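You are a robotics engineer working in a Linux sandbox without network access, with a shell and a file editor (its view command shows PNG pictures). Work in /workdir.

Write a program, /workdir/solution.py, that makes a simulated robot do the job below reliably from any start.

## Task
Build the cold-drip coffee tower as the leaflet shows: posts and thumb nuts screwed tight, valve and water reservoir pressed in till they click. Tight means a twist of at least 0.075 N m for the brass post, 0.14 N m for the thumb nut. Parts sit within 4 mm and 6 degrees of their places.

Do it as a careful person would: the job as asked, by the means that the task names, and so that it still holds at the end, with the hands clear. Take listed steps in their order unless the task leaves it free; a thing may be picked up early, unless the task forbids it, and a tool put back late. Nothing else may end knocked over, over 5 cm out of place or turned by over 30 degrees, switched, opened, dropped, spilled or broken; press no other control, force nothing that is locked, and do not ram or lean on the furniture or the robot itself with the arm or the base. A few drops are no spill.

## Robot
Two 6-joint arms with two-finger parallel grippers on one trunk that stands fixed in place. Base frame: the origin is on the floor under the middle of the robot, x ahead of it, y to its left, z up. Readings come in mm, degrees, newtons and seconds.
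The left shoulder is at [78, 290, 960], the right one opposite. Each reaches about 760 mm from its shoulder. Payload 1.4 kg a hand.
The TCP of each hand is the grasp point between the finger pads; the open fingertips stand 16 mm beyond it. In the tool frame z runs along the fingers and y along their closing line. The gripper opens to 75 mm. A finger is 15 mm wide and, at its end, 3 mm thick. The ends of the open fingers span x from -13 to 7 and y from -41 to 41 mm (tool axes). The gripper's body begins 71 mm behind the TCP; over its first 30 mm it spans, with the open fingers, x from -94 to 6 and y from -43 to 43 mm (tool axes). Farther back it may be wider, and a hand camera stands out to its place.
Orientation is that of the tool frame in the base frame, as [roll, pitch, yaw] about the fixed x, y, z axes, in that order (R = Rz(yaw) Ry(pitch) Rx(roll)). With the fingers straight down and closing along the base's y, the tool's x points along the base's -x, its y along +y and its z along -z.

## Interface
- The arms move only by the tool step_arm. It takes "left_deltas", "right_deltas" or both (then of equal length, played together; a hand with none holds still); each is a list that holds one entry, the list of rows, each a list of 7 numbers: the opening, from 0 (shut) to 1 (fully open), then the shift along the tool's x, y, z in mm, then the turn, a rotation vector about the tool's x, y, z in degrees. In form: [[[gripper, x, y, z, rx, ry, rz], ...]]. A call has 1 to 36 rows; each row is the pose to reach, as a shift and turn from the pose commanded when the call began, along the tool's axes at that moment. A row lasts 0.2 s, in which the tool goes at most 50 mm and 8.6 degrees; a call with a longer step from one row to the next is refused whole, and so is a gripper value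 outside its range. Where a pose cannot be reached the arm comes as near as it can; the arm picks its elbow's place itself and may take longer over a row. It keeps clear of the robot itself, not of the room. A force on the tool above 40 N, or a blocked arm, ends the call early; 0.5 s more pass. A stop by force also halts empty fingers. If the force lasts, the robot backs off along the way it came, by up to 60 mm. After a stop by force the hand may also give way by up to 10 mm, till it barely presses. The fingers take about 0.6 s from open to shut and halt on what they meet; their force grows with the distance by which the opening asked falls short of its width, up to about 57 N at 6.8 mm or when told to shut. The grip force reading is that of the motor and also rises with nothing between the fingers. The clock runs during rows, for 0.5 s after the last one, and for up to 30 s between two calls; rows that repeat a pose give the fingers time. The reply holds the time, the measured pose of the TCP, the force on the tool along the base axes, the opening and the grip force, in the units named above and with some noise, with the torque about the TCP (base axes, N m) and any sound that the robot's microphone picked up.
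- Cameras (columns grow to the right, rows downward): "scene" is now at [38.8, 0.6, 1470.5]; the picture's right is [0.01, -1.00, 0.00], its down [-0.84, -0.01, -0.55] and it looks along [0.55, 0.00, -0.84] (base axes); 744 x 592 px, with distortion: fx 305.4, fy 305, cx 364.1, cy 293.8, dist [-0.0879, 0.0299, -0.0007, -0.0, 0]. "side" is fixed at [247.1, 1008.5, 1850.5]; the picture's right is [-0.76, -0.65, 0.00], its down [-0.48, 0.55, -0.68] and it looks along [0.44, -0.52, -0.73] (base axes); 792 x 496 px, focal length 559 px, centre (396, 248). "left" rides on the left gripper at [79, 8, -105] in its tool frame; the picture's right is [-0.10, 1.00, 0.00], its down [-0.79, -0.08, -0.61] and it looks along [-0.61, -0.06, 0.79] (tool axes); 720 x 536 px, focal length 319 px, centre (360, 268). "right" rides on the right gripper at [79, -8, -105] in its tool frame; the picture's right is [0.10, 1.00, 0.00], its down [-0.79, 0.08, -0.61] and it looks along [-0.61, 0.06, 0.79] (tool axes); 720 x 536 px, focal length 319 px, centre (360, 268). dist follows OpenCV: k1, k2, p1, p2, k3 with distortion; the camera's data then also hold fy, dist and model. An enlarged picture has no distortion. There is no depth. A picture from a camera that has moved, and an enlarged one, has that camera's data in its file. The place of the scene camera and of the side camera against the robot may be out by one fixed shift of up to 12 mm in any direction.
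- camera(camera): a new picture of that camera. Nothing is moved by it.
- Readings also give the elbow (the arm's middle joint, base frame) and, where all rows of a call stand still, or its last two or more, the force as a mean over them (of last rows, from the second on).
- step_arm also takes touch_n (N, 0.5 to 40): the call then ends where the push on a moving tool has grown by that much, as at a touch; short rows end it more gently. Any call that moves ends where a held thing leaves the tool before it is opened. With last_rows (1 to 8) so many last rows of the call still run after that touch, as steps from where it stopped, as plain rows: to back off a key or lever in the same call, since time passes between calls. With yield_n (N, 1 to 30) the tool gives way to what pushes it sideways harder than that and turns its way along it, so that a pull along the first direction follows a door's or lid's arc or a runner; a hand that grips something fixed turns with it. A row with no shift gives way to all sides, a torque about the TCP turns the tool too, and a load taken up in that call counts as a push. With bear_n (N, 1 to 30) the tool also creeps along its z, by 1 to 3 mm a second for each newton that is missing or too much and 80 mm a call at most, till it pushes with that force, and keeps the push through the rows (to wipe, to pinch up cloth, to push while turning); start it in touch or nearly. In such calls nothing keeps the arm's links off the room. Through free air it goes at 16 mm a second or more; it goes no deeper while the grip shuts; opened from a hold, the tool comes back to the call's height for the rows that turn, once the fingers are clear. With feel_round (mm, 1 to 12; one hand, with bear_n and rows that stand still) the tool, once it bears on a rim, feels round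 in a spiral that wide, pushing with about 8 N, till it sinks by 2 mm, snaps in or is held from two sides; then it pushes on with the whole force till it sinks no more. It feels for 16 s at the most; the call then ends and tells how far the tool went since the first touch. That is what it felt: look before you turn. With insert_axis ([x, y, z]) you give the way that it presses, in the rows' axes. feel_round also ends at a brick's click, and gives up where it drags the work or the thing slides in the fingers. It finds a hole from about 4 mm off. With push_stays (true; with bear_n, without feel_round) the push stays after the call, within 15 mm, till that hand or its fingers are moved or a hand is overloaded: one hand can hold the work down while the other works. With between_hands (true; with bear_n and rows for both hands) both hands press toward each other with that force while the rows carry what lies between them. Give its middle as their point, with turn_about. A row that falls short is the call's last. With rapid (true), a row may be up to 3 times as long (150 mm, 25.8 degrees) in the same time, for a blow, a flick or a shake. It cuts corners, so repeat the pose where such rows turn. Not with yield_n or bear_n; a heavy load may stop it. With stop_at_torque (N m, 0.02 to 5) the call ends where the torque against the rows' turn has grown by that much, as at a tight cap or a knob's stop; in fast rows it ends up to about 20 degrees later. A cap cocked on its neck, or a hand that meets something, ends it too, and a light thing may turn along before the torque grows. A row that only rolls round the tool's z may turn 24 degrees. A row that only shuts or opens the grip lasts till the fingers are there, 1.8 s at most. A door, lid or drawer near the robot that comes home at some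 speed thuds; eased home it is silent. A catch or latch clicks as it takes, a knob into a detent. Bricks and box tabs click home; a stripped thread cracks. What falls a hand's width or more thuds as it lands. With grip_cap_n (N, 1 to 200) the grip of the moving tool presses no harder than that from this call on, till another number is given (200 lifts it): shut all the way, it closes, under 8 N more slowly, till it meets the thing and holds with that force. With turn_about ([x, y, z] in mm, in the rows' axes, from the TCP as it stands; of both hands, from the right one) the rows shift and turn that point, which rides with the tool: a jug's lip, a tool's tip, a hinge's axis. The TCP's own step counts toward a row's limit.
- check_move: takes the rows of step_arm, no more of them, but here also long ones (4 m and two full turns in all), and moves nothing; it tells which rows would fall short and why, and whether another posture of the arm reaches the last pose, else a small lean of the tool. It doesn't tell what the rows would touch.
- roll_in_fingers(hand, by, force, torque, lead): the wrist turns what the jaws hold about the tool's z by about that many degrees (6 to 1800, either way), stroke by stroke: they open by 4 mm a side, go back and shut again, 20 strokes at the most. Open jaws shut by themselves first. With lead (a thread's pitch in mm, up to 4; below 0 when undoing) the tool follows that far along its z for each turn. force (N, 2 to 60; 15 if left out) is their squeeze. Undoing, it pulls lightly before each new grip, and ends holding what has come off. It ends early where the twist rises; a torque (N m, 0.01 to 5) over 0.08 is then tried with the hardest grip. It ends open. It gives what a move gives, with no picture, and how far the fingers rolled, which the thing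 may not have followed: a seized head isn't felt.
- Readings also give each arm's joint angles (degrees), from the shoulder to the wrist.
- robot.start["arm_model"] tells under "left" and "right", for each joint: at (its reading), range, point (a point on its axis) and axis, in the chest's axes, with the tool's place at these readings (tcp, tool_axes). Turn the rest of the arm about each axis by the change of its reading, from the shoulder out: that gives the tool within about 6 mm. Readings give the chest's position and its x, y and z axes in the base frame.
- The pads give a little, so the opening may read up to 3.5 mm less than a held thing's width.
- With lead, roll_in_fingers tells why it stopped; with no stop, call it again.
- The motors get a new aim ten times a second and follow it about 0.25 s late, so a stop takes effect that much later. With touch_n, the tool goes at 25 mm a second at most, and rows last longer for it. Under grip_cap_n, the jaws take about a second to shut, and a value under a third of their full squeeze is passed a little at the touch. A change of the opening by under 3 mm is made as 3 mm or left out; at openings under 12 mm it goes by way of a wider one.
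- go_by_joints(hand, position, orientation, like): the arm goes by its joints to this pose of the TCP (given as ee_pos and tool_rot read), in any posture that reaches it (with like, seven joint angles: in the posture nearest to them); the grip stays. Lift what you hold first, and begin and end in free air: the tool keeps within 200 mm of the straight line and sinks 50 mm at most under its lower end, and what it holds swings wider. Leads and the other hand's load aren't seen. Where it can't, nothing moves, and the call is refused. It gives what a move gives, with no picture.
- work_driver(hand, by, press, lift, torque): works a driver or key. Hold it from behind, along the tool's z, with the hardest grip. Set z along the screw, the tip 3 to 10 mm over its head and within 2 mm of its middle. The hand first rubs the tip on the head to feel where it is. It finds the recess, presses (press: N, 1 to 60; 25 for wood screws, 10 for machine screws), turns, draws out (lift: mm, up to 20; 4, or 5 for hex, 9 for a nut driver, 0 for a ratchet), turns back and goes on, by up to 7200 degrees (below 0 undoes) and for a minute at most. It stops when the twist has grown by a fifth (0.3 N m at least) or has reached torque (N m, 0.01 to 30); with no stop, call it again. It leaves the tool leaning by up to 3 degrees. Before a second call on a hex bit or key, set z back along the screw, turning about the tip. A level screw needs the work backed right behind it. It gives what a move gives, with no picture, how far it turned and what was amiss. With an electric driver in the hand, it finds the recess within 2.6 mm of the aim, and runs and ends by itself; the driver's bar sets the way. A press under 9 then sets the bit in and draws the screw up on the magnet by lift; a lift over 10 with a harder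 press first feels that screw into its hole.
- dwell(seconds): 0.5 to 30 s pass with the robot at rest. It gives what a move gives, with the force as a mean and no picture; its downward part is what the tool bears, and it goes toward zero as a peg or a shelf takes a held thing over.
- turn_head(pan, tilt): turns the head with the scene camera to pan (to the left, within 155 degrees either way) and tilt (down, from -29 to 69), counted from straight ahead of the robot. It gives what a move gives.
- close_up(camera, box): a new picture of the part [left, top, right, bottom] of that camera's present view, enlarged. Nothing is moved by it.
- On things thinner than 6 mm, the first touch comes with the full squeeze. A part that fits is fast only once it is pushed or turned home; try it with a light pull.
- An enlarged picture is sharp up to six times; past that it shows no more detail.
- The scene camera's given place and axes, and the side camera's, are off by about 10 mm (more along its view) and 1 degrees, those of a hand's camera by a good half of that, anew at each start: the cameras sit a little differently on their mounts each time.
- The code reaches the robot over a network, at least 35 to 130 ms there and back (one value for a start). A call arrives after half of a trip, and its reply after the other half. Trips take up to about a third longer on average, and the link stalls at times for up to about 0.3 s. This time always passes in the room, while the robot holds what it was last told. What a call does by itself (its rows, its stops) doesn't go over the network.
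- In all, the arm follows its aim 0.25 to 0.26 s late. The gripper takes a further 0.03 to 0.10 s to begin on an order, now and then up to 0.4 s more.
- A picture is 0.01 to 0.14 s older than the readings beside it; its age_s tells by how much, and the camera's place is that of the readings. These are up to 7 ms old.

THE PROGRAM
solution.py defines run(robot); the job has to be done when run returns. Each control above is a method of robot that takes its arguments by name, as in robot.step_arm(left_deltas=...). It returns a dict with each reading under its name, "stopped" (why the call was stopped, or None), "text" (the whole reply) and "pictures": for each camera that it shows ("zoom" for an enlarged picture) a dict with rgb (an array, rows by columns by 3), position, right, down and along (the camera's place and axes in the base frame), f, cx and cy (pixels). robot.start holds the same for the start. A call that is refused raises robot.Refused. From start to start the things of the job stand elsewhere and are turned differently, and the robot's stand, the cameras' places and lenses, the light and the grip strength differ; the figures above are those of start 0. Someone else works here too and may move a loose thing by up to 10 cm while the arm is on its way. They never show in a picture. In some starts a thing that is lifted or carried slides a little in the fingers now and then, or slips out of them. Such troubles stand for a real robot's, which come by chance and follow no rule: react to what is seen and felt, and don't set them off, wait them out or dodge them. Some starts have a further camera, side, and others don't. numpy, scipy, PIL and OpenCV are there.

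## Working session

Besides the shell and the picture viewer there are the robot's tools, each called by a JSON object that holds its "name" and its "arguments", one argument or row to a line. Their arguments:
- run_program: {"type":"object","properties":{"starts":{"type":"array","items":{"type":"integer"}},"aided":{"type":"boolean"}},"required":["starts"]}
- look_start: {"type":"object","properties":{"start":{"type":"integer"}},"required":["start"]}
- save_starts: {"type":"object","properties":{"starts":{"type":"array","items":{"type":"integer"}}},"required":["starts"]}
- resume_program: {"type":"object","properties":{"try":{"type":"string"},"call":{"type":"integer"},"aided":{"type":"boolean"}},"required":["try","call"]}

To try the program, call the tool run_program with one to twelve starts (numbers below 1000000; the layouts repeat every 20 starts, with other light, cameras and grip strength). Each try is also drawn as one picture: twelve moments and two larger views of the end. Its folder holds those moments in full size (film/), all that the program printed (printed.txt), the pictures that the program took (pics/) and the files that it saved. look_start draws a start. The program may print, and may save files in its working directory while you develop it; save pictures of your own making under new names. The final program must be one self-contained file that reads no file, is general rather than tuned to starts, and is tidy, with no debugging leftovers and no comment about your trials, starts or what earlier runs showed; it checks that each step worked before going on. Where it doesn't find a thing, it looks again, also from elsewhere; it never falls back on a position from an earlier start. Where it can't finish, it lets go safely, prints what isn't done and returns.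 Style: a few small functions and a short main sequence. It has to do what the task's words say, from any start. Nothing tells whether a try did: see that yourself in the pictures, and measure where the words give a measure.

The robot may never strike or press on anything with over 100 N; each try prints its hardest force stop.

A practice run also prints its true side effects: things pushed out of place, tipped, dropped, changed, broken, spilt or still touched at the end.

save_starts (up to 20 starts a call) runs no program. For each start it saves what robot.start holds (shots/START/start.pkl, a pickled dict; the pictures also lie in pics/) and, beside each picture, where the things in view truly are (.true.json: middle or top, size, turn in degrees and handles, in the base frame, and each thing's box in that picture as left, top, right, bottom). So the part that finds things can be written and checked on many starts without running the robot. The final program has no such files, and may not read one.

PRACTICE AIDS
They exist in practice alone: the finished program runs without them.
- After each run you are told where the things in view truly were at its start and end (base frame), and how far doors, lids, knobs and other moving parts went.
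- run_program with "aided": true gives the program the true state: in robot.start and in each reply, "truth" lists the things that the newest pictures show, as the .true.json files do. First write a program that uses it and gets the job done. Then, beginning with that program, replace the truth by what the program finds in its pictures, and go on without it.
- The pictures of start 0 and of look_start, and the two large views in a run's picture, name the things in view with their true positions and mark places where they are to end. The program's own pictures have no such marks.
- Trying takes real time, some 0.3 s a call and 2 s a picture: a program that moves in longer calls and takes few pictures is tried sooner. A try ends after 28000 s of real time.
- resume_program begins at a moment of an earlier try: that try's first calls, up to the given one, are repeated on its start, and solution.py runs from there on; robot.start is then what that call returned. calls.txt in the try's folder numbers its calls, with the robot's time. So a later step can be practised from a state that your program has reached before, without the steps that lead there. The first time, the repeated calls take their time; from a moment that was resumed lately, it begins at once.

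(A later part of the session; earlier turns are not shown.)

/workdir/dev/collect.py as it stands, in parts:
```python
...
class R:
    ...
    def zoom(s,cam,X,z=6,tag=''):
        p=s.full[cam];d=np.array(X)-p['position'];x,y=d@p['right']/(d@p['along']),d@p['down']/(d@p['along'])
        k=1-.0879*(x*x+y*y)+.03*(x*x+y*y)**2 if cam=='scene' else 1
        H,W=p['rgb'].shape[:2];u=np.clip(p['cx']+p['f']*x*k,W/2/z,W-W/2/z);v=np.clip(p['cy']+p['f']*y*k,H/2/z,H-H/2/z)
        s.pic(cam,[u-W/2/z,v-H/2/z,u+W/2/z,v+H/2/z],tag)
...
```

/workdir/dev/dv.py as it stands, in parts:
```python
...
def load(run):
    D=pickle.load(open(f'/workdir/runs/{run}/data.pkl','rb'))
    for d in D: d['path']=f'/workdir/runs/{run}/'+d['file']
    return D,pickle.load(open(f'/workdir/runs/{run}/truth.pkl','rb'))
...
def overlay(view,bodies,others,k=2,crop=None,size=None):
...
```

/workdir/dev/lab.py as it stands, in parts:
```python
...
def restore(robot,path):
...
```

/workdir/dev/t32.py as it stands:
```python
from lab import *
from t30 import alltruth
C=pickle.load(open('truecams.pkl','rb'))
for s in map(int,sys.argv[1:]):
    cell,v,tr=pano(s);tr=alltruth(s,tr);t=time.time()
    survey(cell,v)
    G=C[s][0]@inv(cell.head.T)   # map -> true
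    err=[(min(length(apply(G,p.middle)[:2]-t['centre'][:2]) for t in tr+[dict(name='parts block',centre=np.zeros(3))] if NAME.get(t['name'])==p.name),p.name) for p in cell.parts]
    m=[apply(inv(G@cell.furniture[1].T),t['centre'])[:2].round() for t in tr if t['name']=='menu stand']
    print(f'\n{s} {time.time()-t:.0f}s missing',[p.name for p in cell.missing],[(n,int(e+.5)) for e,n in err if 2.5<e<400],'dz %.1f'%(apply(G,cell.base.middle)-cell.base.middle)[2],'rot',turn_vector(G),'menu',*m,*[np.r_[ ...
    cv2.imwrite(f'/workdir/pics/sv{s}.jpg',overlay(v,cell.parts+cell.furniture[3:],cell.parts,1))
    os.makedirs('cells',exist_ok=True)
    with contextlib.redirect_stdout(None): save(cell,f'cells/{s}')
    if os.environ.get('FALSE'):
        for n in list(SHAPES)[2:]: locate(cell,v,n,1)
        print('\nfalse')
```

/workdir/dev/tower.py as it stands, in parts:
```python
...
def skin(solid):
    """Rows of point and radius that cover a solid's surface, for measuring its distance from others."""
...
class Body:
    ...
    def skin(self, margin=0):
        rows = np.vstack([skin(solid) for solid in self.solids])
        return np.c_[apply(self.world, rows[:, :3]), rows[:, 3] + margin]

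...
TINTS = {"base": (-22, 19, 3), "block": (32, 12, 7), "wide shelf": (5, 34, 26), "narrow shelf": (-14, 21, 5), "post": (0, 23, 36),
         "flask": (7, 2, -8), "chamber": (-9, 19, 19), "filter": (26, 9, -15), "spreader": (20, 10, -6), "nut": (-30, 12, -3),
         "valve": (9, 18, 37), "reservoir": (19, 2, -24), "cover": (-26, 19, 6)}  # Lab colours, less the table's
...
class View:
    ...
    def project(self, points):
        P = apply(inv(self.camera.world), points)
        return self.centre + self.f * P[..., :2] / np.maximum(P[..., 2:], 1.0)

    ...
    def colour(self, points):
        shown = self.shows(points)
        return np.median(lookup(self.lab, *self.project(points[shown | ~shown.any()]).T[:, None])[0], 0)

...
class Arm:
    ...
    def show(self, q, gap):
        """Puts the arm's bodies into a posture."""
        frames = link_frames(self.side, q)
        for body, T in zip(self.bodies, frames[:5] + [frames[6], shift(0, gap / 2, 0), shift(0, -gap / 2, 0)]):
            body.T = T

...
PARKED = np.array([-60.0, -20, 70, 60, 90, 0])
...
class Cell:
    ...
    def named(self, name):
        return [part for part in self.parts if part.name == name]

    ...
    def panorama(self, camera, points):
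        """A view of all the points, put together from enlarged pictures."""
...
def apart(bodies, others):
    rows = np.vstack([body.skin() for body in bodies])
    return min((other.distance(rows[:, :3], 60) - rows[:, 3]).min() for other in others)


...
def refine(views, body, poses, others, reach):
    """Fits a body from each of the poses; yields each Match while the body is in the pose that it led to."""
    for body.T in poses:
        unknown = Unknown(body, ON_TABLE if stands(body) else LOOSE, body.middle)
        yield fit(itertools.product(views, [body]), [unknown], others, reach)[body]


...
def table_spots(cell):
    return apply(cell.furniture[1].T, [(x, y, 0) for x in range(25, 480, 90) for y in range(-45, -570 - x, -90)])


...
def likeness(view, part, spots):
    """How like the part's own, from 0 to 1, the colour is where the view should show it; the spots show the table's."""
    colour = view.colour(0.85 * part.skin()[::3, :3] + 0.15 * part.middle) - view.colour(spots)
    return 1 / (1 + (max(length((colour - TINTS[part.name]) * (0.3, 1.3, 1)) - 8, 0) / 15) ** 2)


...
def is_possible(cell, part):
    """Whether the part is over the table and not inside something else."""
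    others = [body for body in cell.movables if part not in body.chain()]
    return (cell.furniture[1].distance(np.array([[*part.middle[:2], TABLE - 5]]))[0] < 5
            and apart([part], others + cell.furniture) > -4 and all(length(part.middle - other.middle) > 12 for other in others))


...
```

{"name": "run_program", "arguments": {
  "starts": [51,52,55],
  "aided": true
}}

```text
start 51: the program ran to its end; ended at 1762 s after 1044 calls; force stops 0; side effects: none; picture: runs/031_start51/film.png
truly, at the start (base frame, mm): drip tower base middle [562.0, 277.0, 755.0], turned -78.0 degrees; wide-holed shelf middle [445.0, 252.0, 746.0], turned -78.0 degrees; narrow-holed shelf middle [347.0, 231.0, 746.0], turned -78.0 degrees; coffee flask middle [315.0, 383.0, 777.0], turned -19.0 degrees; amber brewing chamber middle [262.0, 473.0, 773.0], turned 76.0 degrees; steel filter middle [449.0, 124.0, 759.0], turned 98.0 degrees; drip spreader middle [500.0, 525.0, 749.0], turned -107.0 degrees; reservoir cover middle [552.0, 449.0, 754.0], turned 11.0 degrees; brass post middle [614.0, 26.0, 876.0], turned -78.0 degrees; thumb nut middle [539.0, 20.0, 776.0], turned -78.0 degrees; brass post middle [627.0, -38.0, 876.0], turned -78.0 degrees; thumb nut middle [552.0, -44.0, 776.0], turned -78.0 degrees; drip valve middle [348.0, 82.0, 756.0], turned -147.0 degrees; water reservoir middle [238.0, 291.0, 770.0], turned 171.0 degrees; parts block middle [575.0, 38.0, 757.0], turned -78.0 degrees; leaflet middle [710.0, 442.0, 873.0], turned -78.0 degrees
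truly, at the end (base frame, mm): drip tower base middle [564.0, 277.0, 755.0], turned -77.0 degrees; wide-holed shelf middle [563.0, 277.0, 856.0], turned -78.0 degrees; narrow-holed shelf middle [564.0, 278.0, 971.0], turned -78.0 degrees; coffee flask middle [565.0, 277.0, 797.0], turned 11.0 degrees; amber brewing chamber middle [564.0, 278.0, 879.0], turned -14.0 degrees; steel filter middle [563.0, 277.0, 885.0], turned 128.0 degrees; drip spreader middle [565.0, 278.0, 915.0], turned -137.0 degrees; reservoir cover middle [563.0, 279.0, 1081.0], turned -9.0 degrees; brass post middle [547.0, 350.0, 872.0], turned -48.0 degrees; thumb nut middle [547.0, 350.0, 989.0], turned -66.0 degrees; brass post middle [580.0, 204.0, 872.0], turned -57.0 degrees; thumb nut middle [580.0, 204.0, 989.0], turned -55.0 degrees; drip valve middle [564.0, 278.0, 979.0], turned 173.0 degrees; water reservoir middle [564.0, 278.0, 1031.0], turned -80.0 degrees; menu stand middle [228.0, 789.0, 1006.0], turned -86.0 degrees
base 0.71; block 0.85; wide shelf 0.9; narrow shelf 0.88; post 0.9; post 0.9; flask 0.67; chamber 0.79; filter 0.75; spreader 0.88; nut 0.65; nut 0.63; valve 0.86; reservoir 0.8; cover 0.83; step0@53 w334 post [-76   0 872] | step1@154 w593 post [-75   1 872] post [ 75   0 872] | step2@289 w923 flask [  0   2 797] | step3@338 w1042 wide shelf [  0  -1 856] | step4@431 w1222 chamber [ -1   2 879] | step5@477 w1320 filter [  0   0 885] | step6@521 w1390 spreader [ -1   2 915] | step7@562 w1449 narrow shelf [  0   1 971] | step8@625 w1568 nut [-76   1 989] | step9@730 w2087 nut [-75   0 989] nut [ 75  -1 989] | step10@845 w2635 [915] heard snap
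valve [ -1   0 979] | step11@918 w2783 [985] heard snap
reservoir [  -1    0 1031] | step12@988 w2949 Trying the cover again: the left hand did not get its grip.
cover 0.78; cover [  -2   -1 1081] | The tower is built.

start 52: the program ran to its end; ended at 2288 s after 1207 calls; force stops 0; side effects: none; picture: runs/031_start52/film.png
truly, at the start (base frame, mm): drip tower base middle [621.0, 70.0, 755.0], turned -80.0 degrees; wide-holed shelf middle [503.0, 49.0, 746.0], turned -90.0 degrees; narrow-holed shelf middle [391.0, -115.0, 746.0], turned 87.0 degrees; coffee flask middle [456.0, 239.0, 777.0], turned -110.0 degrees; amber brewing chamber middle [405.0, 336.0, 773.0], turned 31.0 degrees; steel filter middle [478.0, -151.0, 759.0], turned -86.0 degrees; drip spreader middle [565.0, 305.0, 749.0], turned 4.0 degrees; reservoir cover middle [620.0, 226.0, 754.0], turned -80.0 degrees; brass post middle [637.0, -209.0, 876.0], turned -78.0 degrees; thumb nut middle [562.0, -215.0, 776.0], turned -78.0 degrees; brass post middle [651.0, -273.0, 876.0], turned -78.0 degrees; thumb nut middle [575.0, -279.0, 776.0], turned -78.0 degrees; drip valve middle [396.0, 34.0, 756.0], turned 74.0 degrees; water reservoir middle [693.0, -144.0, 771.0], turned 49.0 degrees; menu stand middle [376.0, 605.0, 1006.0], turned -94.0 degrees
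truly, at the end (base frame, mm): drip tower base middle [622.0, 70.0, 755.0], turned -80.0 degrees; wide-holed shelf middle [622.0, 70.0, 856.0], turned -80.0 degrees; narrow-holed shelf middle [622.0, 70.0, 971.0], turned 100.0 degrees; coffee flask middle [623.0, 69.0, 797.0], turned -112.0 degrees; amber brewing chamber middle [623.0, 70.0, 879.0], turned -57.0 degrees; steel filter middle [622.0, 70.0, 885.0], turned -53.0 degrees; drip spreader middle [623.0, 71.0, 915.0], turned -13.0 degrees; reservoir cover middle [622.0, 70.0, 1081.0], turned -130.0 degrees; brass post middle [608.0, 143.0, 872.0], turned -45.0 degrees; thumb nut middle [608.0, 143.0, 989.0], turned -88.0 degrees; brass post middle [635.0, -4.0, 872.0], turned -58.0 degrees; thumb nut middle [635.0, -4.0, 989.0], turned -89.0 degrees; drip valve middle [622.0, 70.0, 979.0], turned 147.0 degrees; water reservoir middle [622.0, 70.0, 1031.0], turned 51.0 degrees; menu stand middle [376.0, 605.0, 1006.0], turned -94.0 degrees
truly, parts that move: till key seven slides from 0 (shut) to 4 (open) mm: -0 at the start, -0 to -0 on the way, -0 at the end
base 0.73; block 0.86; wide shelf 0.91; narrow shelf 0.9; post 0.85; post 0.83; flask 0.72; chamber 0.78; filter 0.74; spreader 0.89; nut 0.63; nut 0.62; valve 0.77; reservoir 0.41; cover 0.78; step0@48 w330 reservoir 0.42; reservoir 0.33; reservoir 0.33; post [-75   0 872] | step1@168 w730 reservoir 0.4; reservoir 0.33; reservoir 0.33; post [-75   0 872] post [ 75   0 872] | step2@309 w1176 reservoir 0.42; reservoir 0.33; reservoir 0.32; flask [  2   1 797] | step3@379 w1417 reservoir 0.41; reservoir 0.29; reservoir 0.29; wide shelf [  0  -1 856] | step4@484 w1706 reservoir 0.39; reservoir 0.3; reservoir 0.43; chamber [  2   1 879] | step5@539 w1910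 reservoir 0.65; filter [ -2  -1 885] | step6@593 w1997 [612] STOPPED stopped in row 6 (left hand): the held thing left the tool; the commanded pose is now the measured one
Trying the spreader again: the left arm was stopped: stopped in row 6 (left hand): the held thing left the tool; the commanded pose is now the measured one.
spreader 0.91; spreader [  1   0 915] | step7@666 w2109 [684] STOPPED stopped in row 6 (left hand): the held thing left the tool; the commanded pose is now the measured one
Trying the narrow shelf again: the left arm was stopped: stopped in row 6 (left hand): the held thing left the tool; the commanded pose is now the measured one.
narrow shelf 0.92; narrow shelf [  1  -1 971] | step8@753 w2274 nut [-75   0 989] | step9@862 w2864 nut [-74  -1 989] nut [ 75   0 989] | step10@987 w3551 [1044] heard snap
valve [  0   0 979] | step11@1047 w3673 [1141] heard snap
reservoir [   0    0 1031] | step12@1144 w3861 cover [   0    0 1081] | The tower is built.

start 55: the program ran to its end; ended at 2048 s after 1175 calls; force stops 0; side effects: none; picture: runs/031_start55/film.png
truly, at the start (base frame, mm): drip tower base middle [653.0, 47.0, 755.0], turned -83.0 degrees; wide-holed shelf middle [513.0, 19.0, 746.0], turned -85.0 degrees; narrow-holed shelf middle [419.0, -1.0, 746.0], turned -90.0 degrees; coffee flask middle [389.0, 164.0, 777.0], turned 62.0 degrees; amber brewing chamber middle [368.0, 270.0, 773.0], turned 158.0 degrees; steel filter middle [418.0, -173.0, 759.0], turned -152.0 degrees; drip spreader middle [533.0, 193.0, 749.0], turned 93.0 degrees; reservoir cover middle [468.0, 284.0, 754.0], turned 165.0 degrees; brass post middle [689.0, -250.0, 876.0], turned -81.0 degrees; thumb nut middle [614.0, -251.0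, 776.0], turned -81.0 degrees; brass post middle [699.0, -314.0, 876.0], turned -81.0 degrees; thumb nut middle [624.0, -315.0, 776.0], turned -81.0 degrees; drip valve middle [524.0, -108.0, 756.0], turned 35.0 degrees; water reservoir middle [462.0, 59.0, 768.0], turned -169.0 degrees
truly, at the end (base frame, mm): drip tower base middle [653.0, 47.0, 755.0], turned -83.0 degrees; wide-holed shelf middle [653.0, 47.0, 856.0], turned -83.0 degrees; narrow-holed shelf middle [654.0, 46.0, 971.0], turned -83.0 degrees; coffee flask middle [654.0, 47.0, 797.0], turned 78.0 degrees; amber brewing chamber middle [652.0, 47.0, 879.0], turned 149.0 degrees; steel filter middle [652.0, 47.0, 885.0], turned -123.0 degrees; drip spreader middle [651.0, 46.0, 915.0], turned 53.0 degrees; reservoir cover middle [653.0, 46.0, 1081.0], turned 115.0 degrees; brass post middle [645.0, 121.0, 872.0], turned -51.0 degrees; thumb nut middle [645.0, 121.0, 989.0], turned -78.0 degrees; brass post middle [662.0, -28.0, 872.0], turned -50.0 degrees; thumb nut middle [662.0, -28.0, 989.0], turned -113.0 degrees; drip valve middle [654.0, 46.0, 979.0], turned -162.0 degrees; water reservoir middle [654.0, 46.0, 1031.0], turned -179.0 degrees; menu stand middle [395.0, 579.0, 1006.0], turned -94.0 degrees
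truly, parts that move: till key seven slides from 0 (shut) to 4 (open) mm: -0 at the start, -0 to -0 on the way, -0 at the end
base 0.74; block 0.84; wide shelf 0.76; narrow shelf 0.9; post 0.84; post 0.84; flask 0.72; chamber 0.79; filter 0.72; spreader 0.87; nut 0.62; nut 0.61; valve 0.88; reservoir 0.78; cover 0.83; step0@48 w334 post [-75   0 872] | step1@159 w642 post [-75   0 872] post [ 76   0 872] | step2@293 w965 flask [  0   2 797] | step3@335 w1045 wide shelf [  1   1 856] | step4@467 w1319 chamber [  1   2 879] | step5@509 w1402 filter [  0   2 885] | step6@554 w1469 spreader [  0   0 915] | step7@616 w1595 narrow shelf [  0   0 971] | step8@686 w1728 reservoir 0.67; Trying the nut again: no grip brought the nut from where it lay to its place.
nut [-75   0 989] | step9@827 w2415 nut [-74   1 989] nut [ 76   0 989] | step10@955 w3135 Trying the valve again: no grip brought the valve from where it lay to its place.
[1036] heard snap
valve [  1   1 979] | step11@1039 w3364 [1108] heard snap
reservoir [   1    1 1031] | step12@1111 w3514 cover [   1    0 1081] | The tower is built.
```

```bash
cd /workdir/dev; cp tower.py tower_v2.py; cat dry_all.txt | cut -c1-200; cat > st.py <<'E'
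"""per-step digest of harness runs"""
import sys,glob,re
for d in sorted(glob.glob(f'/workdir/runs/{sys.argv[1]}*')):
    print('\n'+d[-11:],end='');tw=[]
    for l in open(d+'/moves.txt').read().splitlines()+['0 ## STEP 0 .']:
        w=l.split()
        if w[1]=='LOOK':
            for n,p,s in re.findall(r'\| (\D+) (\d+),(\S+)',l):
                if 'name' in dir() and n==name and int(p)>25 and "'scene'" in l and "['scene']" not in l: low=min(low,float(s))
        if w[1]!='##': continue
        if w[2]=='STEP':
            if 'low' in dir() and low<.55: print(f'low{low}',end='')
            if tw: print(f'{len(tw)}x{sw}',tw[-4:],end='')
            name=' '.join(w[4:]);low=1;tw=[];print('\n ',name,end=' ')
        elif w[2]=='twist': tw.append(float(w[3]));sw=w[4]
        elif w[2]=='TROUBLE': print('T:'+' '.join(w[3:9]),end=' ')
        elif 'aside' in w: i=w.index('aside');print(f'{w[i+1]}/{float(w[i+3]):.0f}',end=' ')
E
python3 st.py 031
```

```text
20 253s poR48 poR84 flL wiLR chL fiL spL naRL nuL90 nuR102 vaL reL coLR
21 276s poR72 poR90 flL wiRL chL fiL spL naR nuL108 nuR126 vaR reL coR
22 169s poR96 poR96 flL wiLR+(the hands cannot mee)+LR chL fiL spL naRL nuL96 nuR114 vaR reL coLR
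23 186s poL96 poR96 flL wiRL chL fiR spL naR nuL108 nuR138 vaRL reL coLR
24 135s poR90 poR132 flR wiRL chR fiR sp++R naRL nuR96 nuR120 vaR reR coR
25 135s poL114 poR102 flL wiLR chL fiL spL naRL nuL102 nuR108 va+R reL coLR
26 90s poR90 poR78 flL wiLR chL fiL spL naLR nuR102 nuR102 vaL reR coLR
27 86s poL138 poR48 flL wiLR chL fiL spL naLR nuL114 nuL84 vaL reL coL
28 89s poR96 poR102 flL wiLR chL fiL spL naRL nuL90 nuR114 vaR reL coL
29 142s poR108 poR108 flR wiRL chR fiR sp+R naRL nu+L96 nuR96 vaR reR coLR
30 167s poR54 poR102 fl+R wiRL ch+R fiR spR naRL nuR78 nuR108 vaRL reR coR
31 97s poL108 poL78 flL wiLR chL fiL spL naLR nuL138 nuL108 vaL reL coL
32 120s poR108 poR66 flL wiLR chL fiL spL naLR nu+L114 nuR90 vaL reR coLR
33 105s poR84 poR96 flR wiRL chR fiR spR naRL nuR90 nuR90 vaR reR coLR
34 97s poL54 poL78 flL wiLR chL fiL sp+L naRL nuL90 nuL90 vaL reL coLR
35 141s poR72 poR96 flL wiRL chL fiL spLR naRL nu+L96 nuR96 vaRL reR coLR
36 101s poR120 poR84 flL wiLR chL fiL spL naRL nuL114 nuR114 vaR reL coLR
37 146s poR90 poR114 flR wiRL chR fiL spL naRL nuR114 nuR108 vaRL reR coR
38 162s poR120 poR78 flL wiLR chR fiL spL naLR nuL114 nuR126 vaLR reL coL
39 115s poR72 poR90 flL wiLR chL fiL spL naRL nuL96 nuR114 vaR reL coLR

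031_start51
  post 0.5/14 0.3/4 0.3/4 0.2/4 0.1/0 14x108 [0.04, 0.05, 0.05, 0.35]
  post 0.5/14 0.2/4 0.1/4 0.3/4 0.3/0 28x54 [0.04, 0.04, 0.17, 0.1]
  flask 1.7/9 1.7/9 0.3/10 1.5/0 1.5/0 
  wide shelf 0.6/137 0.5/124 1.7/118 1.7/118 1.2/120 0.8/110 1.1/0 
  chamber 0.2/20 1.4/7 1.7/-0 
  filter 0.8/49 0.8/39 0.4/0 
  spreader 0.7/11 2.0/0 2.1/-0 
  narrow shelf 0.9/26 0.7/10 1.0/-0 
  nut 0.6/12 0.1/5 0.0/5 0.2/5 0.0/-1 18x132 [0.06, 0.02, 0.27, 0.25]
  nut 0.9/9 1.5/5 1.1/5 1.3/5 0.2/-2 23x102 [0.0, 0.04, 0.25, 0.29]
  valve 1.0/19 2.0/15 2.0/15 1.0/21 1.2/9 0.9/1 0.8/1 0.9/1 
  reservoir 3.5/20 3.5/20 0.7/19 0.8/4 0.7/1 0.6/1 0.2/2 0.6/1 
  cover T:the left hand did not get 1.0/11 0.8/1 0.7/0 
  . 
031_start52
  post 0.9/15 0.4/5 0.4/4 0.3/5 0.0/0 16x96 [0.02, 0.03, 0.05, 0.24]
  post 1.5/15 1.0/10 1.0/10 0.4/17 0.2/4 0.1/5 1.0/4 0.1/0 19x84 [-0.02, 0.04, 0.14, 0.16]
  flask 2.4/7 2.4/7 2.1/6 2.1/6 0.7/12 1.8/0 1.5/0 
  wide shelf 1.8/138 1.8/138 1.2/139 1.4/126 1.2/118 0.9/111 0.8/0 
  chamber 1.3/19 1.5/2 1.8/0 
  filter 1.8/47 1.8/47 0.7/52 2.1/37 1.4/-0 
  spreader T:the left arm was stopped: stopped 0.8/12 2.7/4 2.7/4 1.4/9 0.7/2 0.5/-0 
  narrow shelf T:the left arm was stopped: stopped 0.8/22 0.7/11 1.3/-0 
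  nut 0.4/7 0.7/5 0.3/5 0.8/5 0.0/-2 20x120 [0.02, 0.04, 0.23, 0.21]
  nut 0.5/13 2.1/6 2.3/5 2.2/5 0.2/-2 24x96 [0.02, -0.01, 0.09, 0.42]
  valve 0.8/20 0.3/11 0.4/1 0.5/1 0.6/1 
  reservoir 0.3/17 1.0/12 1.0/12 0.8/17 1.2/12 1.2/12 1.3/18 0.7/12 0.7/12 0.8/17 0.9/5 0.6/1 0.6/2 0.5/2 
  cover 0.5/10 0.7/0 0.5/-0 
  . 
031_start55
  post 0.6/15 0.5/7 0.4/4 0.5/5 0.1/0 21x72 [0.0, 0.04, 0.01, 0.27]
  post 3.1/21 3.1/21 1.7/15 4.0/11 4.0/11 1.2/14 0.1/4 0.1/4 0.2/4 0.1/0 17x96 [0.03, 0.04, 0.15, 0.11]
  flask 0.9/7 1.9/1 1.6/0 
  wide shelf 0.9/136 0.7/128 0.6/120 1.4/114 1.4/114 0.5/121 1.1/113 1.1/113 0.9/119 1.3/116 1.3/116 1.0/118 0.3/112 0.3/112 1.6/122 1.8/116 1.8/116 1.1/120 0.7/111 1.2/0 
  chamber 1.1/18 1.9/6 1.5/1 
  filter 1.5/52 0.2/31 1.1/1 
  spreader 1.0/9 0.6/2 0.4/1 
  narrow shelf 1.3/21 0.5/9 0.6/1 
  nut T:no grip brought the nut from 1.3/9 0.2/6 0.7/6 0.4/6 0.1/-1 25x96 [0.05, 0.18, 0.13, 0.31]
  nut 1.3/16 0.2/6 0.4/6 0.5/6 0.1/-1 27x90 [0.02, 0.25, 0.15, 0.34]
  valve T:no grip brought the valve from 1.0/18 0.7/11 0.7/4 0.6/2 0.1/3 
  reservoir 1.2/19 1.3/13 1.3/13 0.4/18 0.4/8 0.8/2 0.3/2 0.5/2 
  cover 0.9/11 1.4/2 1.0/0 
  . 
```

View /workdir/runs/031_start52/film.png

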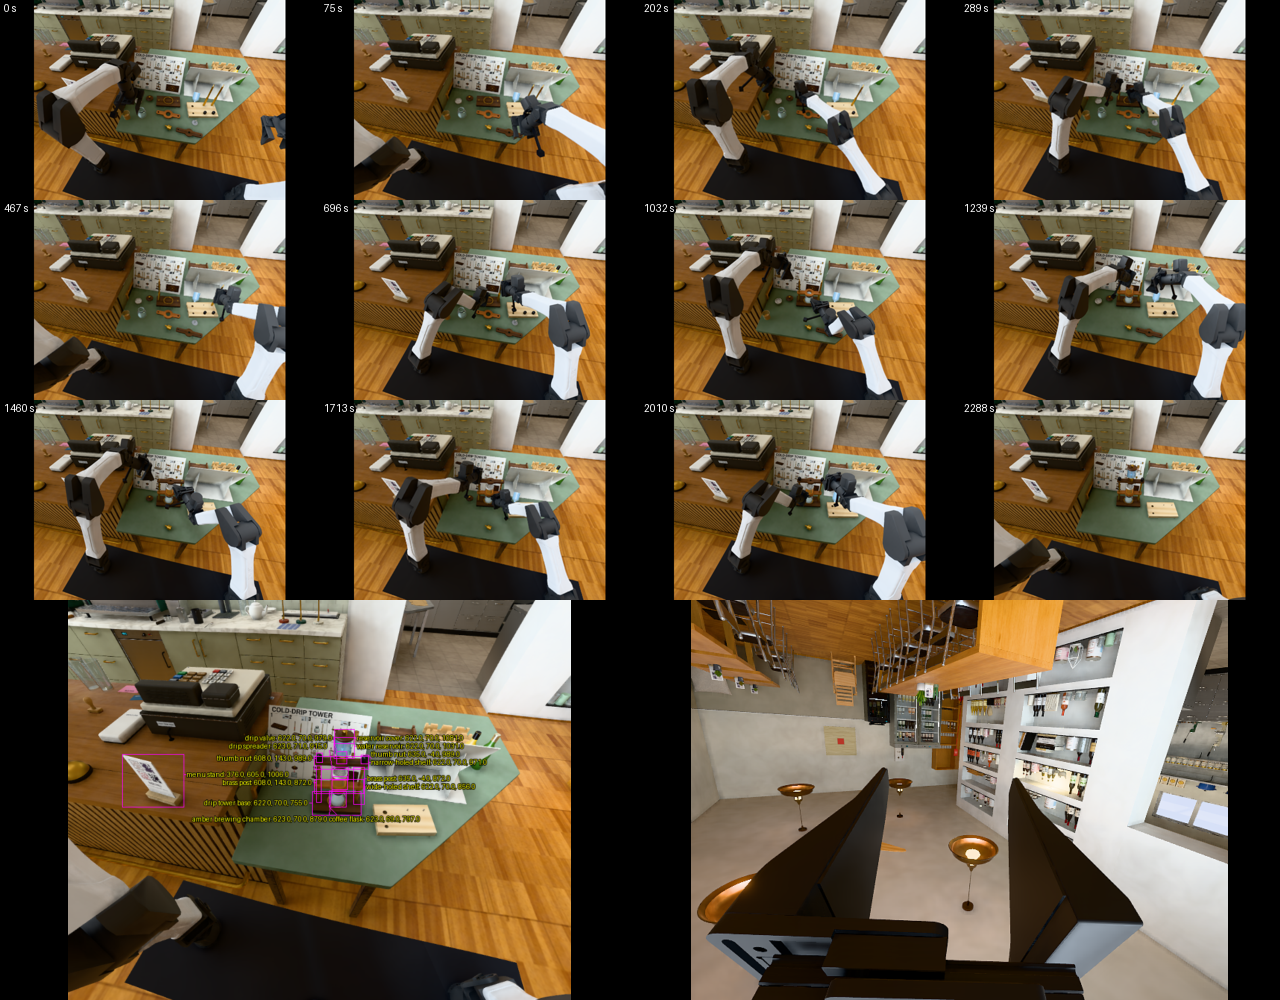

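```bash
cd /workdir/dev; cat sv.sh; ls ../runs/031_start52/v0*s0.jpg | head -8 | tr '\n' ' '; sed -n 1,16p ../runs/031_start52/calls.txt | tr '\n' ';'; cat > t48.py <<'E'
from lab import *
import json,glob
class Replay:
    """serves the saved pictures of a run from a call on"""
    Refused=Exception
    def __init__(s,d,n): s.d=d;s.n=n
    def close_up(s,**k):
        s.n+=1;p=glob.glob(f'{s.d}/pics/{s.n:03d}_zoom.png')[0];j=json.load(open(p[:-3]+'json'));j['rgb']=cv2.imread(p)[...,::-1]
        return dict(pictures=dict(zoom=j))
if __name__=='__main__':
    print(sorted(glob.glob('/workdir/runs/031_start52/pics/*'))[:24]);print(open(sorted(glob.glob('/workdir/runs/031_start52/pics/*zoom.json'))[0]).read()[:700])
E
python3 t48.py | sed 's#/workdir/runs/031_start52/pics/##g'; sed -n 15,135p src/30_vision.py; sed -n 181,201p src/30_vision.py
```

```text
export OMP_NUM_THREADS=1 OPENBLAS_NUM_THREADS=1
echo $@ | xargs -n1 -P2 python t32.py 2>&1 | grep -v '^  ' | sed -E 's/([a-z]{2})[a-z ]* 0\.([0-9]+);/\1\2/g; s/  +/ /g'
../runs/031_start52/v0054s0.jpg ../runs/031_start52/v0177s0.jpg ../runs/031_start52/v0319s0.jpg ../runs/031_start52/v0388s0.jpg ../runs/031_start52/v0493s0.jpg ../runs/031_start52/v0548s0.jpg ../runs/031_start52/v0601s0.jpg ../runs/031_start52/v0621s0.jpg 1 3.2 s step_arm;2 6.0 s step_arm;3 6.1 s close_up;4 6.2 s close_up;5 6.2 s close_up;6 6.3 s close_up;7 6.4 s close_up;8 6.5 s close_up;9 6.5 s close_up;10 6.6 s close_up;11 6.7 s close_up;12 6.7 s close_up;13 6.8 s close_up;14 6.9 s close_up;15 38.0 s step_arm;16 38.1 s camera;['000_left.json', '000_left.png', '000_right.json', '000_right.png', '000_scene.json', '000_scene.png', '000_side.json', '000_side.png', '004_zoom.json', '004_zoom.png', '005_zoom.json', '005_zoom.png', '006_zoom.json', '006_zoom.png',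 '007_zoom.json', '007_zoom.png', '008_zoom.json', '008_zoom.png', '009_zoom.json', '009_zoom.png', '010_zoom.json', '010_zoom.png', '011_zoom.json', '011_zoom.png']
{"position": [44.4, 20.7, 1479.4], "right": [0.2232, -0.9748, 0.0], "down": [-0.76, -0.174, -0.6262], "along": [0.6104, 0.1398, -0.7797], "f": 1287.1, "cx": 1346.6, "cy": 612.9, "age_s": 0.024}
class View:
    """A picture without distortion, and the camera (a Body) that took it."""

    def __init__(self, picture, camera):
        self.camera, self.f = camera, picture["f"]
        self.centre = np.array([picture["cx"], picture["cy"]]) - 0.5
        self.rgb = np.ascontiguousarray(picture["rgb"], np.uint8)
        self.size = np.array(self.rgb.shape[1::-1])
        lab = cv2.cvtColor(np.float32(self.rgb) / 255, cv2.COLOR_RGB2Lab)
        self.lab = cv2.GaussianBlur(lab, (0, 0), 0.8)
        self.grain = max(np.median(length(np.gradient(self.lab[::4], axis=1))), 0.25)
        self.levels = {}

    def project(self, points):
        P = apply(inv(self.camera.world), points)
        return self.centre + self.f * P[..., :2] / np.maximum(P[..., 2:], 1.0)

    def point_at(self, pixel, height):
        """The point at this height that a pixel shows."""
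        C = self.camera.world
        ray = C[:3, :3] @ np.r_[(pixel - self.centre) / self.f, 1]
        return C[:3, 3] + ray * (height - C[2, 3]) / min(ray[2], -0.05)

    def scale(self, point):
        """Pixels per mm at a point."""
        return self.f / np.maximum(apply(inv(self.camera.world), point)[..., 2], 20.0)

    def shows(self, points, border=5):
        pixels = self.project(points)
        return ((pixels > border) & (pixels < self.size - border - 1)).all(-1)

    def colour(self, points):
        shown = self.shows(points)
        return np.median(lookup(self.lab, *self.project(points[shown | ~shown.any()]).T[:, None])[0], 0)

    def directions(self, level):
        """Edge direction at each pixel of the reduced picture, as a doubled angle of length 0 to 1."""
        if level not in self.levels:
            lab = cv2.resize(self.lab, None, fx=1 / level, fy=1 / level, interpolation=cv2.INTER_AREA)
            gy, gx = np.gradient(cv2.GaussianBlur(lab, (0, 0), 0.6), axis=(0, 1))
            total = (gx * gx + gy * gy).sum(2) + (1.2 + 1.5 * self.grain) ** 2
            self.levels[level] = np.dstack([(gx * gx - gy * gy).sum(2) / total, (2 * gx * gy).sum(2) / total])
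        return self.levels[level]

    def erase(self, body):
        """Keeps the coarse search from taking a body's edges for another's."""
        for pixel in np.round((Outline(self, body, []).pixels + 0.5) / 4 - 0.5).astype(int):
            cv2.circle(self.directions(4), pixel, 1, (0, 0), -1)


class Outline:
    """The edges of a body that a view should show, and where the picture has edges near them."""

    def __init__(self, view, body, others):
        self.view, self.body = view, body
        eye = view.camera.world[:3, 3]
        self.extent = length(np.ptp(body.solids[0].box, axis=0))
        rows = body.edges(eye, max(3.5 / view.scale(body.middle), 1.0 + self.extent / 110))
        rows = rows[view.shows(rows[:, :3])]
        rows = rows[~body.hides(rows[:, :3], eye, -0.25)]
        for other in others:
            if other is not body and len(rows):
                rows = rows[~other.hides(rows[:, :3], eye, 0.4 if other.name in SHAPES else 1.5)]
        self.local = apply(inv(body.world), rows[:, :3])
        self.pixels = view.project(rows[:, :3])
        self.scale = view.scale(rows[:, :3])
        tangent = unit(view.project(rows[:, :3] + 0.1 * rows[:, 3:]) - self.pixels)
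        self.normal = tangent[:, ::-1] * [1, -1]

    def __len__(self):
        return len(self.local)

    def votes(self, reach):
        """How well the edges match for each shift of up to reach pixels, and the grid's step."""
        level = int(np.clip(reach / 12, 1, 4))
        field, n = self.view.directions(level), int(reach / level) + 1
        at = np.round((self.pixels + 0.5) / level - 0.5).astype(int)
        low, high = at.min(0), at.max(0)
        template = np.zeros((*(high - low + 1)[::-1], 2), np.float32)
        nx, ny = self.normal.T
        np.add.at(template, tuple((at - low).T[::-1]), np.c_[nx * nx - ny * ny, 2 * nx * ny] / len(at))
        padded = cv2.copyMakeBorder(field, n, n + 1, n, n + 1, cv2.BORDER_CONSTANT)
        window = padded[low[1]:high[1] + 2 * n + 1, low[0]:high[0] + 2 * n + 1]
        return cv2.matchTemplate(window, template, cv2.TM_CCORR), level

    def match_whole(self, reach):
        """Aims every edge at the best common shift."""
        score, level = self.votes(max(reach * np.median(self.scale), 4))
        n = len(score) // 2
        offsets = np.stack(np.meshgrid(*[np.arange(-n, n + 1)] * 2), -1)
        best = np.unravel_index(np.argmax(score * (1 - 0.2 * (length(offsets) / n) ** 2)), score.shape)
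        self.offsets = (self.normal @ (offsets[best] * level))[:, None]
        self.strength = np.full_like(self.offsets, np.clip(score[best] * 2 - 0.3, 0.01, 1) * min(1, 60 / len(self)))

    def match_each(self, reach):
        """Finds the three strongest picture edges across each edge point."""
        n = int(np.clip(reach * np.median(self.scale), 3, 24)) + 2
        across, strip = np.arange(-n, n + 1), 0
        for slide in (-2, -1, 0, 1, 2):
            at = self.pixels + slide * self.normal[:, ::-1] * [1, -1]
            strip += lookup(self.view.lab, *(at[:, k, None] + self.normal[:, k, None] * across for k in (0, 1))) / 5
        slope = length(np.gradient(strip, axis=1))
        left, mid, right = slope[:, :-2], slope[:, 1:-1], slope[:, 2:]
        peak = np.where((mid >= left) & (mid > right), mid, 0)
        place = across[1:-1] + 0.5 * (right - left) / np.maximum(2 * mid - left - right, 1e-6)
        best = np.argsort(-peak, axis=1)[:, :3]
        peak = np.take_along_axis(peak, best, 1)
        self.offsets = np.clip(np.take_along_axis(place, best, 1), -n, n)
        self.strength = peak ** 3 / (peak ** 3 + (0.9 + 1.5 * self.view.grain) ** 3)

    def errors(self, slack):
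        """World points, their distances (pixels) from the likeliest edges, and the trust in each."""
        points = apply(self.body.world, self.local)
        moved = ((self.view.project(points) - self.pixels) * self.normal).sum(1)
        error = moved[:, None] - self.offsets
        trust = self.strength / (1 + (error / np.hypot(slack * self.scale, 0.7)[:, None]) ** 2) ** 2
        pick = np.arange(len(self)), trust.argmax(1)
        return points, error[pick], trust[pick]

    def gradient(self, points):
        """Change of each error for a shift of its world point."""
def fit(sightings, unknowns, others, reach):
    """Fits the unknown poses to pairs of view and body; tells how well each body's edges matched."""
    sightings = list(sightings)
    while True:
        outlines = [o for o in (Outline(view, body, others) for view, body in sightings) if len(o) >= 10]
        for outline in outlines:
            (outline.match_whole if reach > max(2.5, outline.extent / 50) else outline.match_each)(reach)
        solve(outlines, unknowns, np.geomspace(reach, reach / 4, 6))
        if reach <= 1.2:
            break
        reach = max(reach / 2.5, 2.5 if reach > 2.5 else 1.2)
    trust = {b: np.concatenate([[]] + [o.errors(0.9)[2] for o in outlines if o.body is b]) for _, b in sightings}
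    return {b: Match(len(t), t.sum() / max(len(t), 1)) for b, t in trust.items()}


def agreement(matches, enough=250, unseen=0.0):
    """The share of all expected edge points that were found; those short of enough count as unseen."""
    points = sum(m.points for m in matches.values())
    return (sum(m.points * m.share for m in matches.values()) + unseen * max(enough - points, 0)) / max(points, enough)
```

```bash
cd /workdir/dev; cat t32.py | head -30; cat > t48.py <<'E'
from lab import *
import json,glob,lab
lab.note=lambda *a:None
class Replay:
    """serves the saved pictures of a run from a call on"""
    Refused=Exception
    def __init__(s,d,n): s.d=d;s.n=n
    def close_up(s,**k):
        s.n+=1;p=f'{s.d}/pics/{s.n+1:03d}_zoom.png';j=json.load(open(p[:-3]+'json'));j['rgb']=cv2.imread(p)[...,::-1]
        return dict(pictures=dict(zoom=j))
def step_view(d,k):
    """cell at the start of step k and the review panorama"""
    d='/workdir/runs/'+d;cell=restore(Replay(d,0),f'{d}/step{k}.pkl');calls=[l.split()[-1] for l in open(d+'/calls.txt')]
    cell.robot.n=next(n for n in range(N[0],9999) if calls[n]=='close_up')
    for a in cell.arms: a.posture=PARKED;a.show(PARKED,75)
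    return cell,cell.panorama(cell.head,table_spots(cell))
if __name__=='__main__':
    tiles=[]
    for d,ks,kk in (('031_start52',(0,4,5),6),('030_start50',(0,3),3),('030_start45',(0,),3)):
        T=restore(None,f'/workdir/runs/{d}/step{kk}.pkl').named('reservoir')[0].T
        for k in ks:
            cell,v=step_view(d,k);p=[b for b in cell.parts+cell.missing if b.name=='reservoir'][0]
            m=next(refine([v],p,[T],cell.movables,4));sp=table_spots(cell)
            print(d,k,m,likeness(v,p,sp),v.colour(0.85 * p.skin()[::3, :3] + 0.15 * p.middle) - v.colour(sp),TINTS['reservoir'],is_possible(cell,p),apart([p],cell.furniture),p.middle)
            u=v.project(p.middle).astype(int);c=lambda im:cv2.resize(im[u[1]-110:u[1]+110,u[0]-110:u[0]+110],None,fx=1.1,fy=1.1)
            tiles.append(np.vstack([c(v.rgb[...,::-1]),c(overlay(v,[p],cell.movables,1))]))
    cv2.imwrite('/tmp/a.png',np.hstack(tiles))
E
python3 t48.py
```

```text
from lab import *
from t30 import alltruth
C=pickle.load(open('truecams.pkl','rb'))
for s in map(int,sys.argv[1:]):
    cell,v,tr=pano(s);tr=alltruth(s,tr);t=time.time()
    survey(cell,v)
    G=C[s][0]@inv(cell.head.T)   # map -> true
    err=[(min(length(apply(G,p.middle)[:2]-t['centre'][:2]) for t in tr+[dict(name='parts block',centre=np.zeros(3))] if NAME.get(t['name'])==p.name),p.name) for p in cell.parts]
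    m=[apply(inv(G@cell.furniture[1].T),t['centre'])[:2].round() for t in tr if t['name']=='menu stand']
    print(f'\n{s} {time.time()-t:.0f}s missing',[p.name for p in cell.missing],[(n,int(e+.5)) for e,n in err if 2.5<e<400],'dz %.1f'%(apply(G,cell.base.middle)-cell.base.middle)[2],'rot',turn_vector(G),'menu',*m,*[np.r_[(T:=inv(cell.furniture[1].T)@b.T)[:2,3],bearing(T[:,0])].round() for b in cell.furniture[3:]])
    cv2.imwrite(f'/workdir/pics/sv{s}.jpg',overlay(v,cell.parts+cell.furniture[3:],cell.parts,1))
    os.makedirs('cells',exist_ok=True)
    with contextlib.redirect_stdout(None): save(cell,f'cells/{s}')
    if os.environ.get('FALSE'):
        for n in list(SHAPES)[2:]: locate(cell,v,n,1)
        print('\nfalse')Traceback (most recent call last):
  File "/workdir/dev/t48.py", line 22, in <module>
    cell,v=step_view(d,k);p=[b for b in cell.parts+cell.missing if b.name=='reservoir'][0]
           ~~~~~~~~~^^^^^
  File "/workdir/dev/t48.py", line 16, in step_view
    return cell,cell.panorama(cell.head,table_spots(cell))
                ~~~~~~~~~~~~~^^^^^^^^^^^^^^^^^^^^^^^^^^^^^
  File "/workdir/dev/tower.py", line 1002, in panorama
    tile = self.enlarged(camera, (corner + np.add(index, 0.5) * TILE) / f, 0.53 * TILE[1] / f)
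  File "/workdir/dev/tower.py", line 984, in enlarged
    return self.robot.close_up(camera=camera.name, box=box)["pictures"]["zoom"]
           ~~~~~~~~~~~~~~~~~~~^^^^^^^^^^^^^^^^^^^^^^^^^^^^^
  File "/workdir/dev/t48.py", line 9, in close_up
    s.n+=1;p=f'{s.d}/pics/{s.n+1:03d}_zoom.png';j=json.load(open(p[:-3]+'json'));j['rgb']=cv2.imread(p)[...,::-1]
                                                            ~~~~^^^^^^^^^^^^^^^
FileNotFoundError: [Errno 2] No such file or directory: '/workdir/runs/031_start52/pics/050_zoom.json'
```

View /tmp/a.png

```text
The path /tmp/a.png does not exist. Please provide a valid path.
```

```bash
cd /workdir/dev; ls ../runs/031_start52/pics | grep png | sort -n | sed -n '14,50p' | tr '\n' ' '; ls ../runs/031_start52/pics | wc -l; sed -n 46,62p ../runs/031_start52/calls.txt | tr '\n' ';'; df -h /workdir | tail -1
```

```text
013_zoom.png 014_zoom.png 015_zoom.png 018_left.png 020_left.png 023_left.png 025_left.png 028_left.png 030_left.png 033_left.png 035_left.png 039_right.png 041_right.png 044_right.png 046_right.png 049_right.png 051_right.png 054_right.png 056_right.png 059_zoom.png 060_zoom.png 061_zoom.png 062_zoom.png 063_zoom.png 064_zoom.png 067_zoom.png 068_zoom.png 069_zoom.png 070_zoom.png 074_zoom.png 075_zoom.png 076_zoom.png 077_zoom.png 081_right.png 082_zoom.png 092_right.png 093_zoom.png 1156
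46 82.5 s step_arm;47 82.6 s camera;48 86.7 s step_arm;49 86.7 s close_up;50 86.8 s close_up;51 86.9 s close_up;52 86.9 s close_up;53 87.0 s close_up;54 87.0 s close_up;55 102.4 s step_arm;56 102.4 s close_up;57 102.5 s close_up;58 102.6 s close_up;59 102.6 s close_up;60 106.4 s step_arm;61 133.5 s step_arm;62 133.5 s close_up;/dev/vda        252G  7.2G   74G   9% /
```

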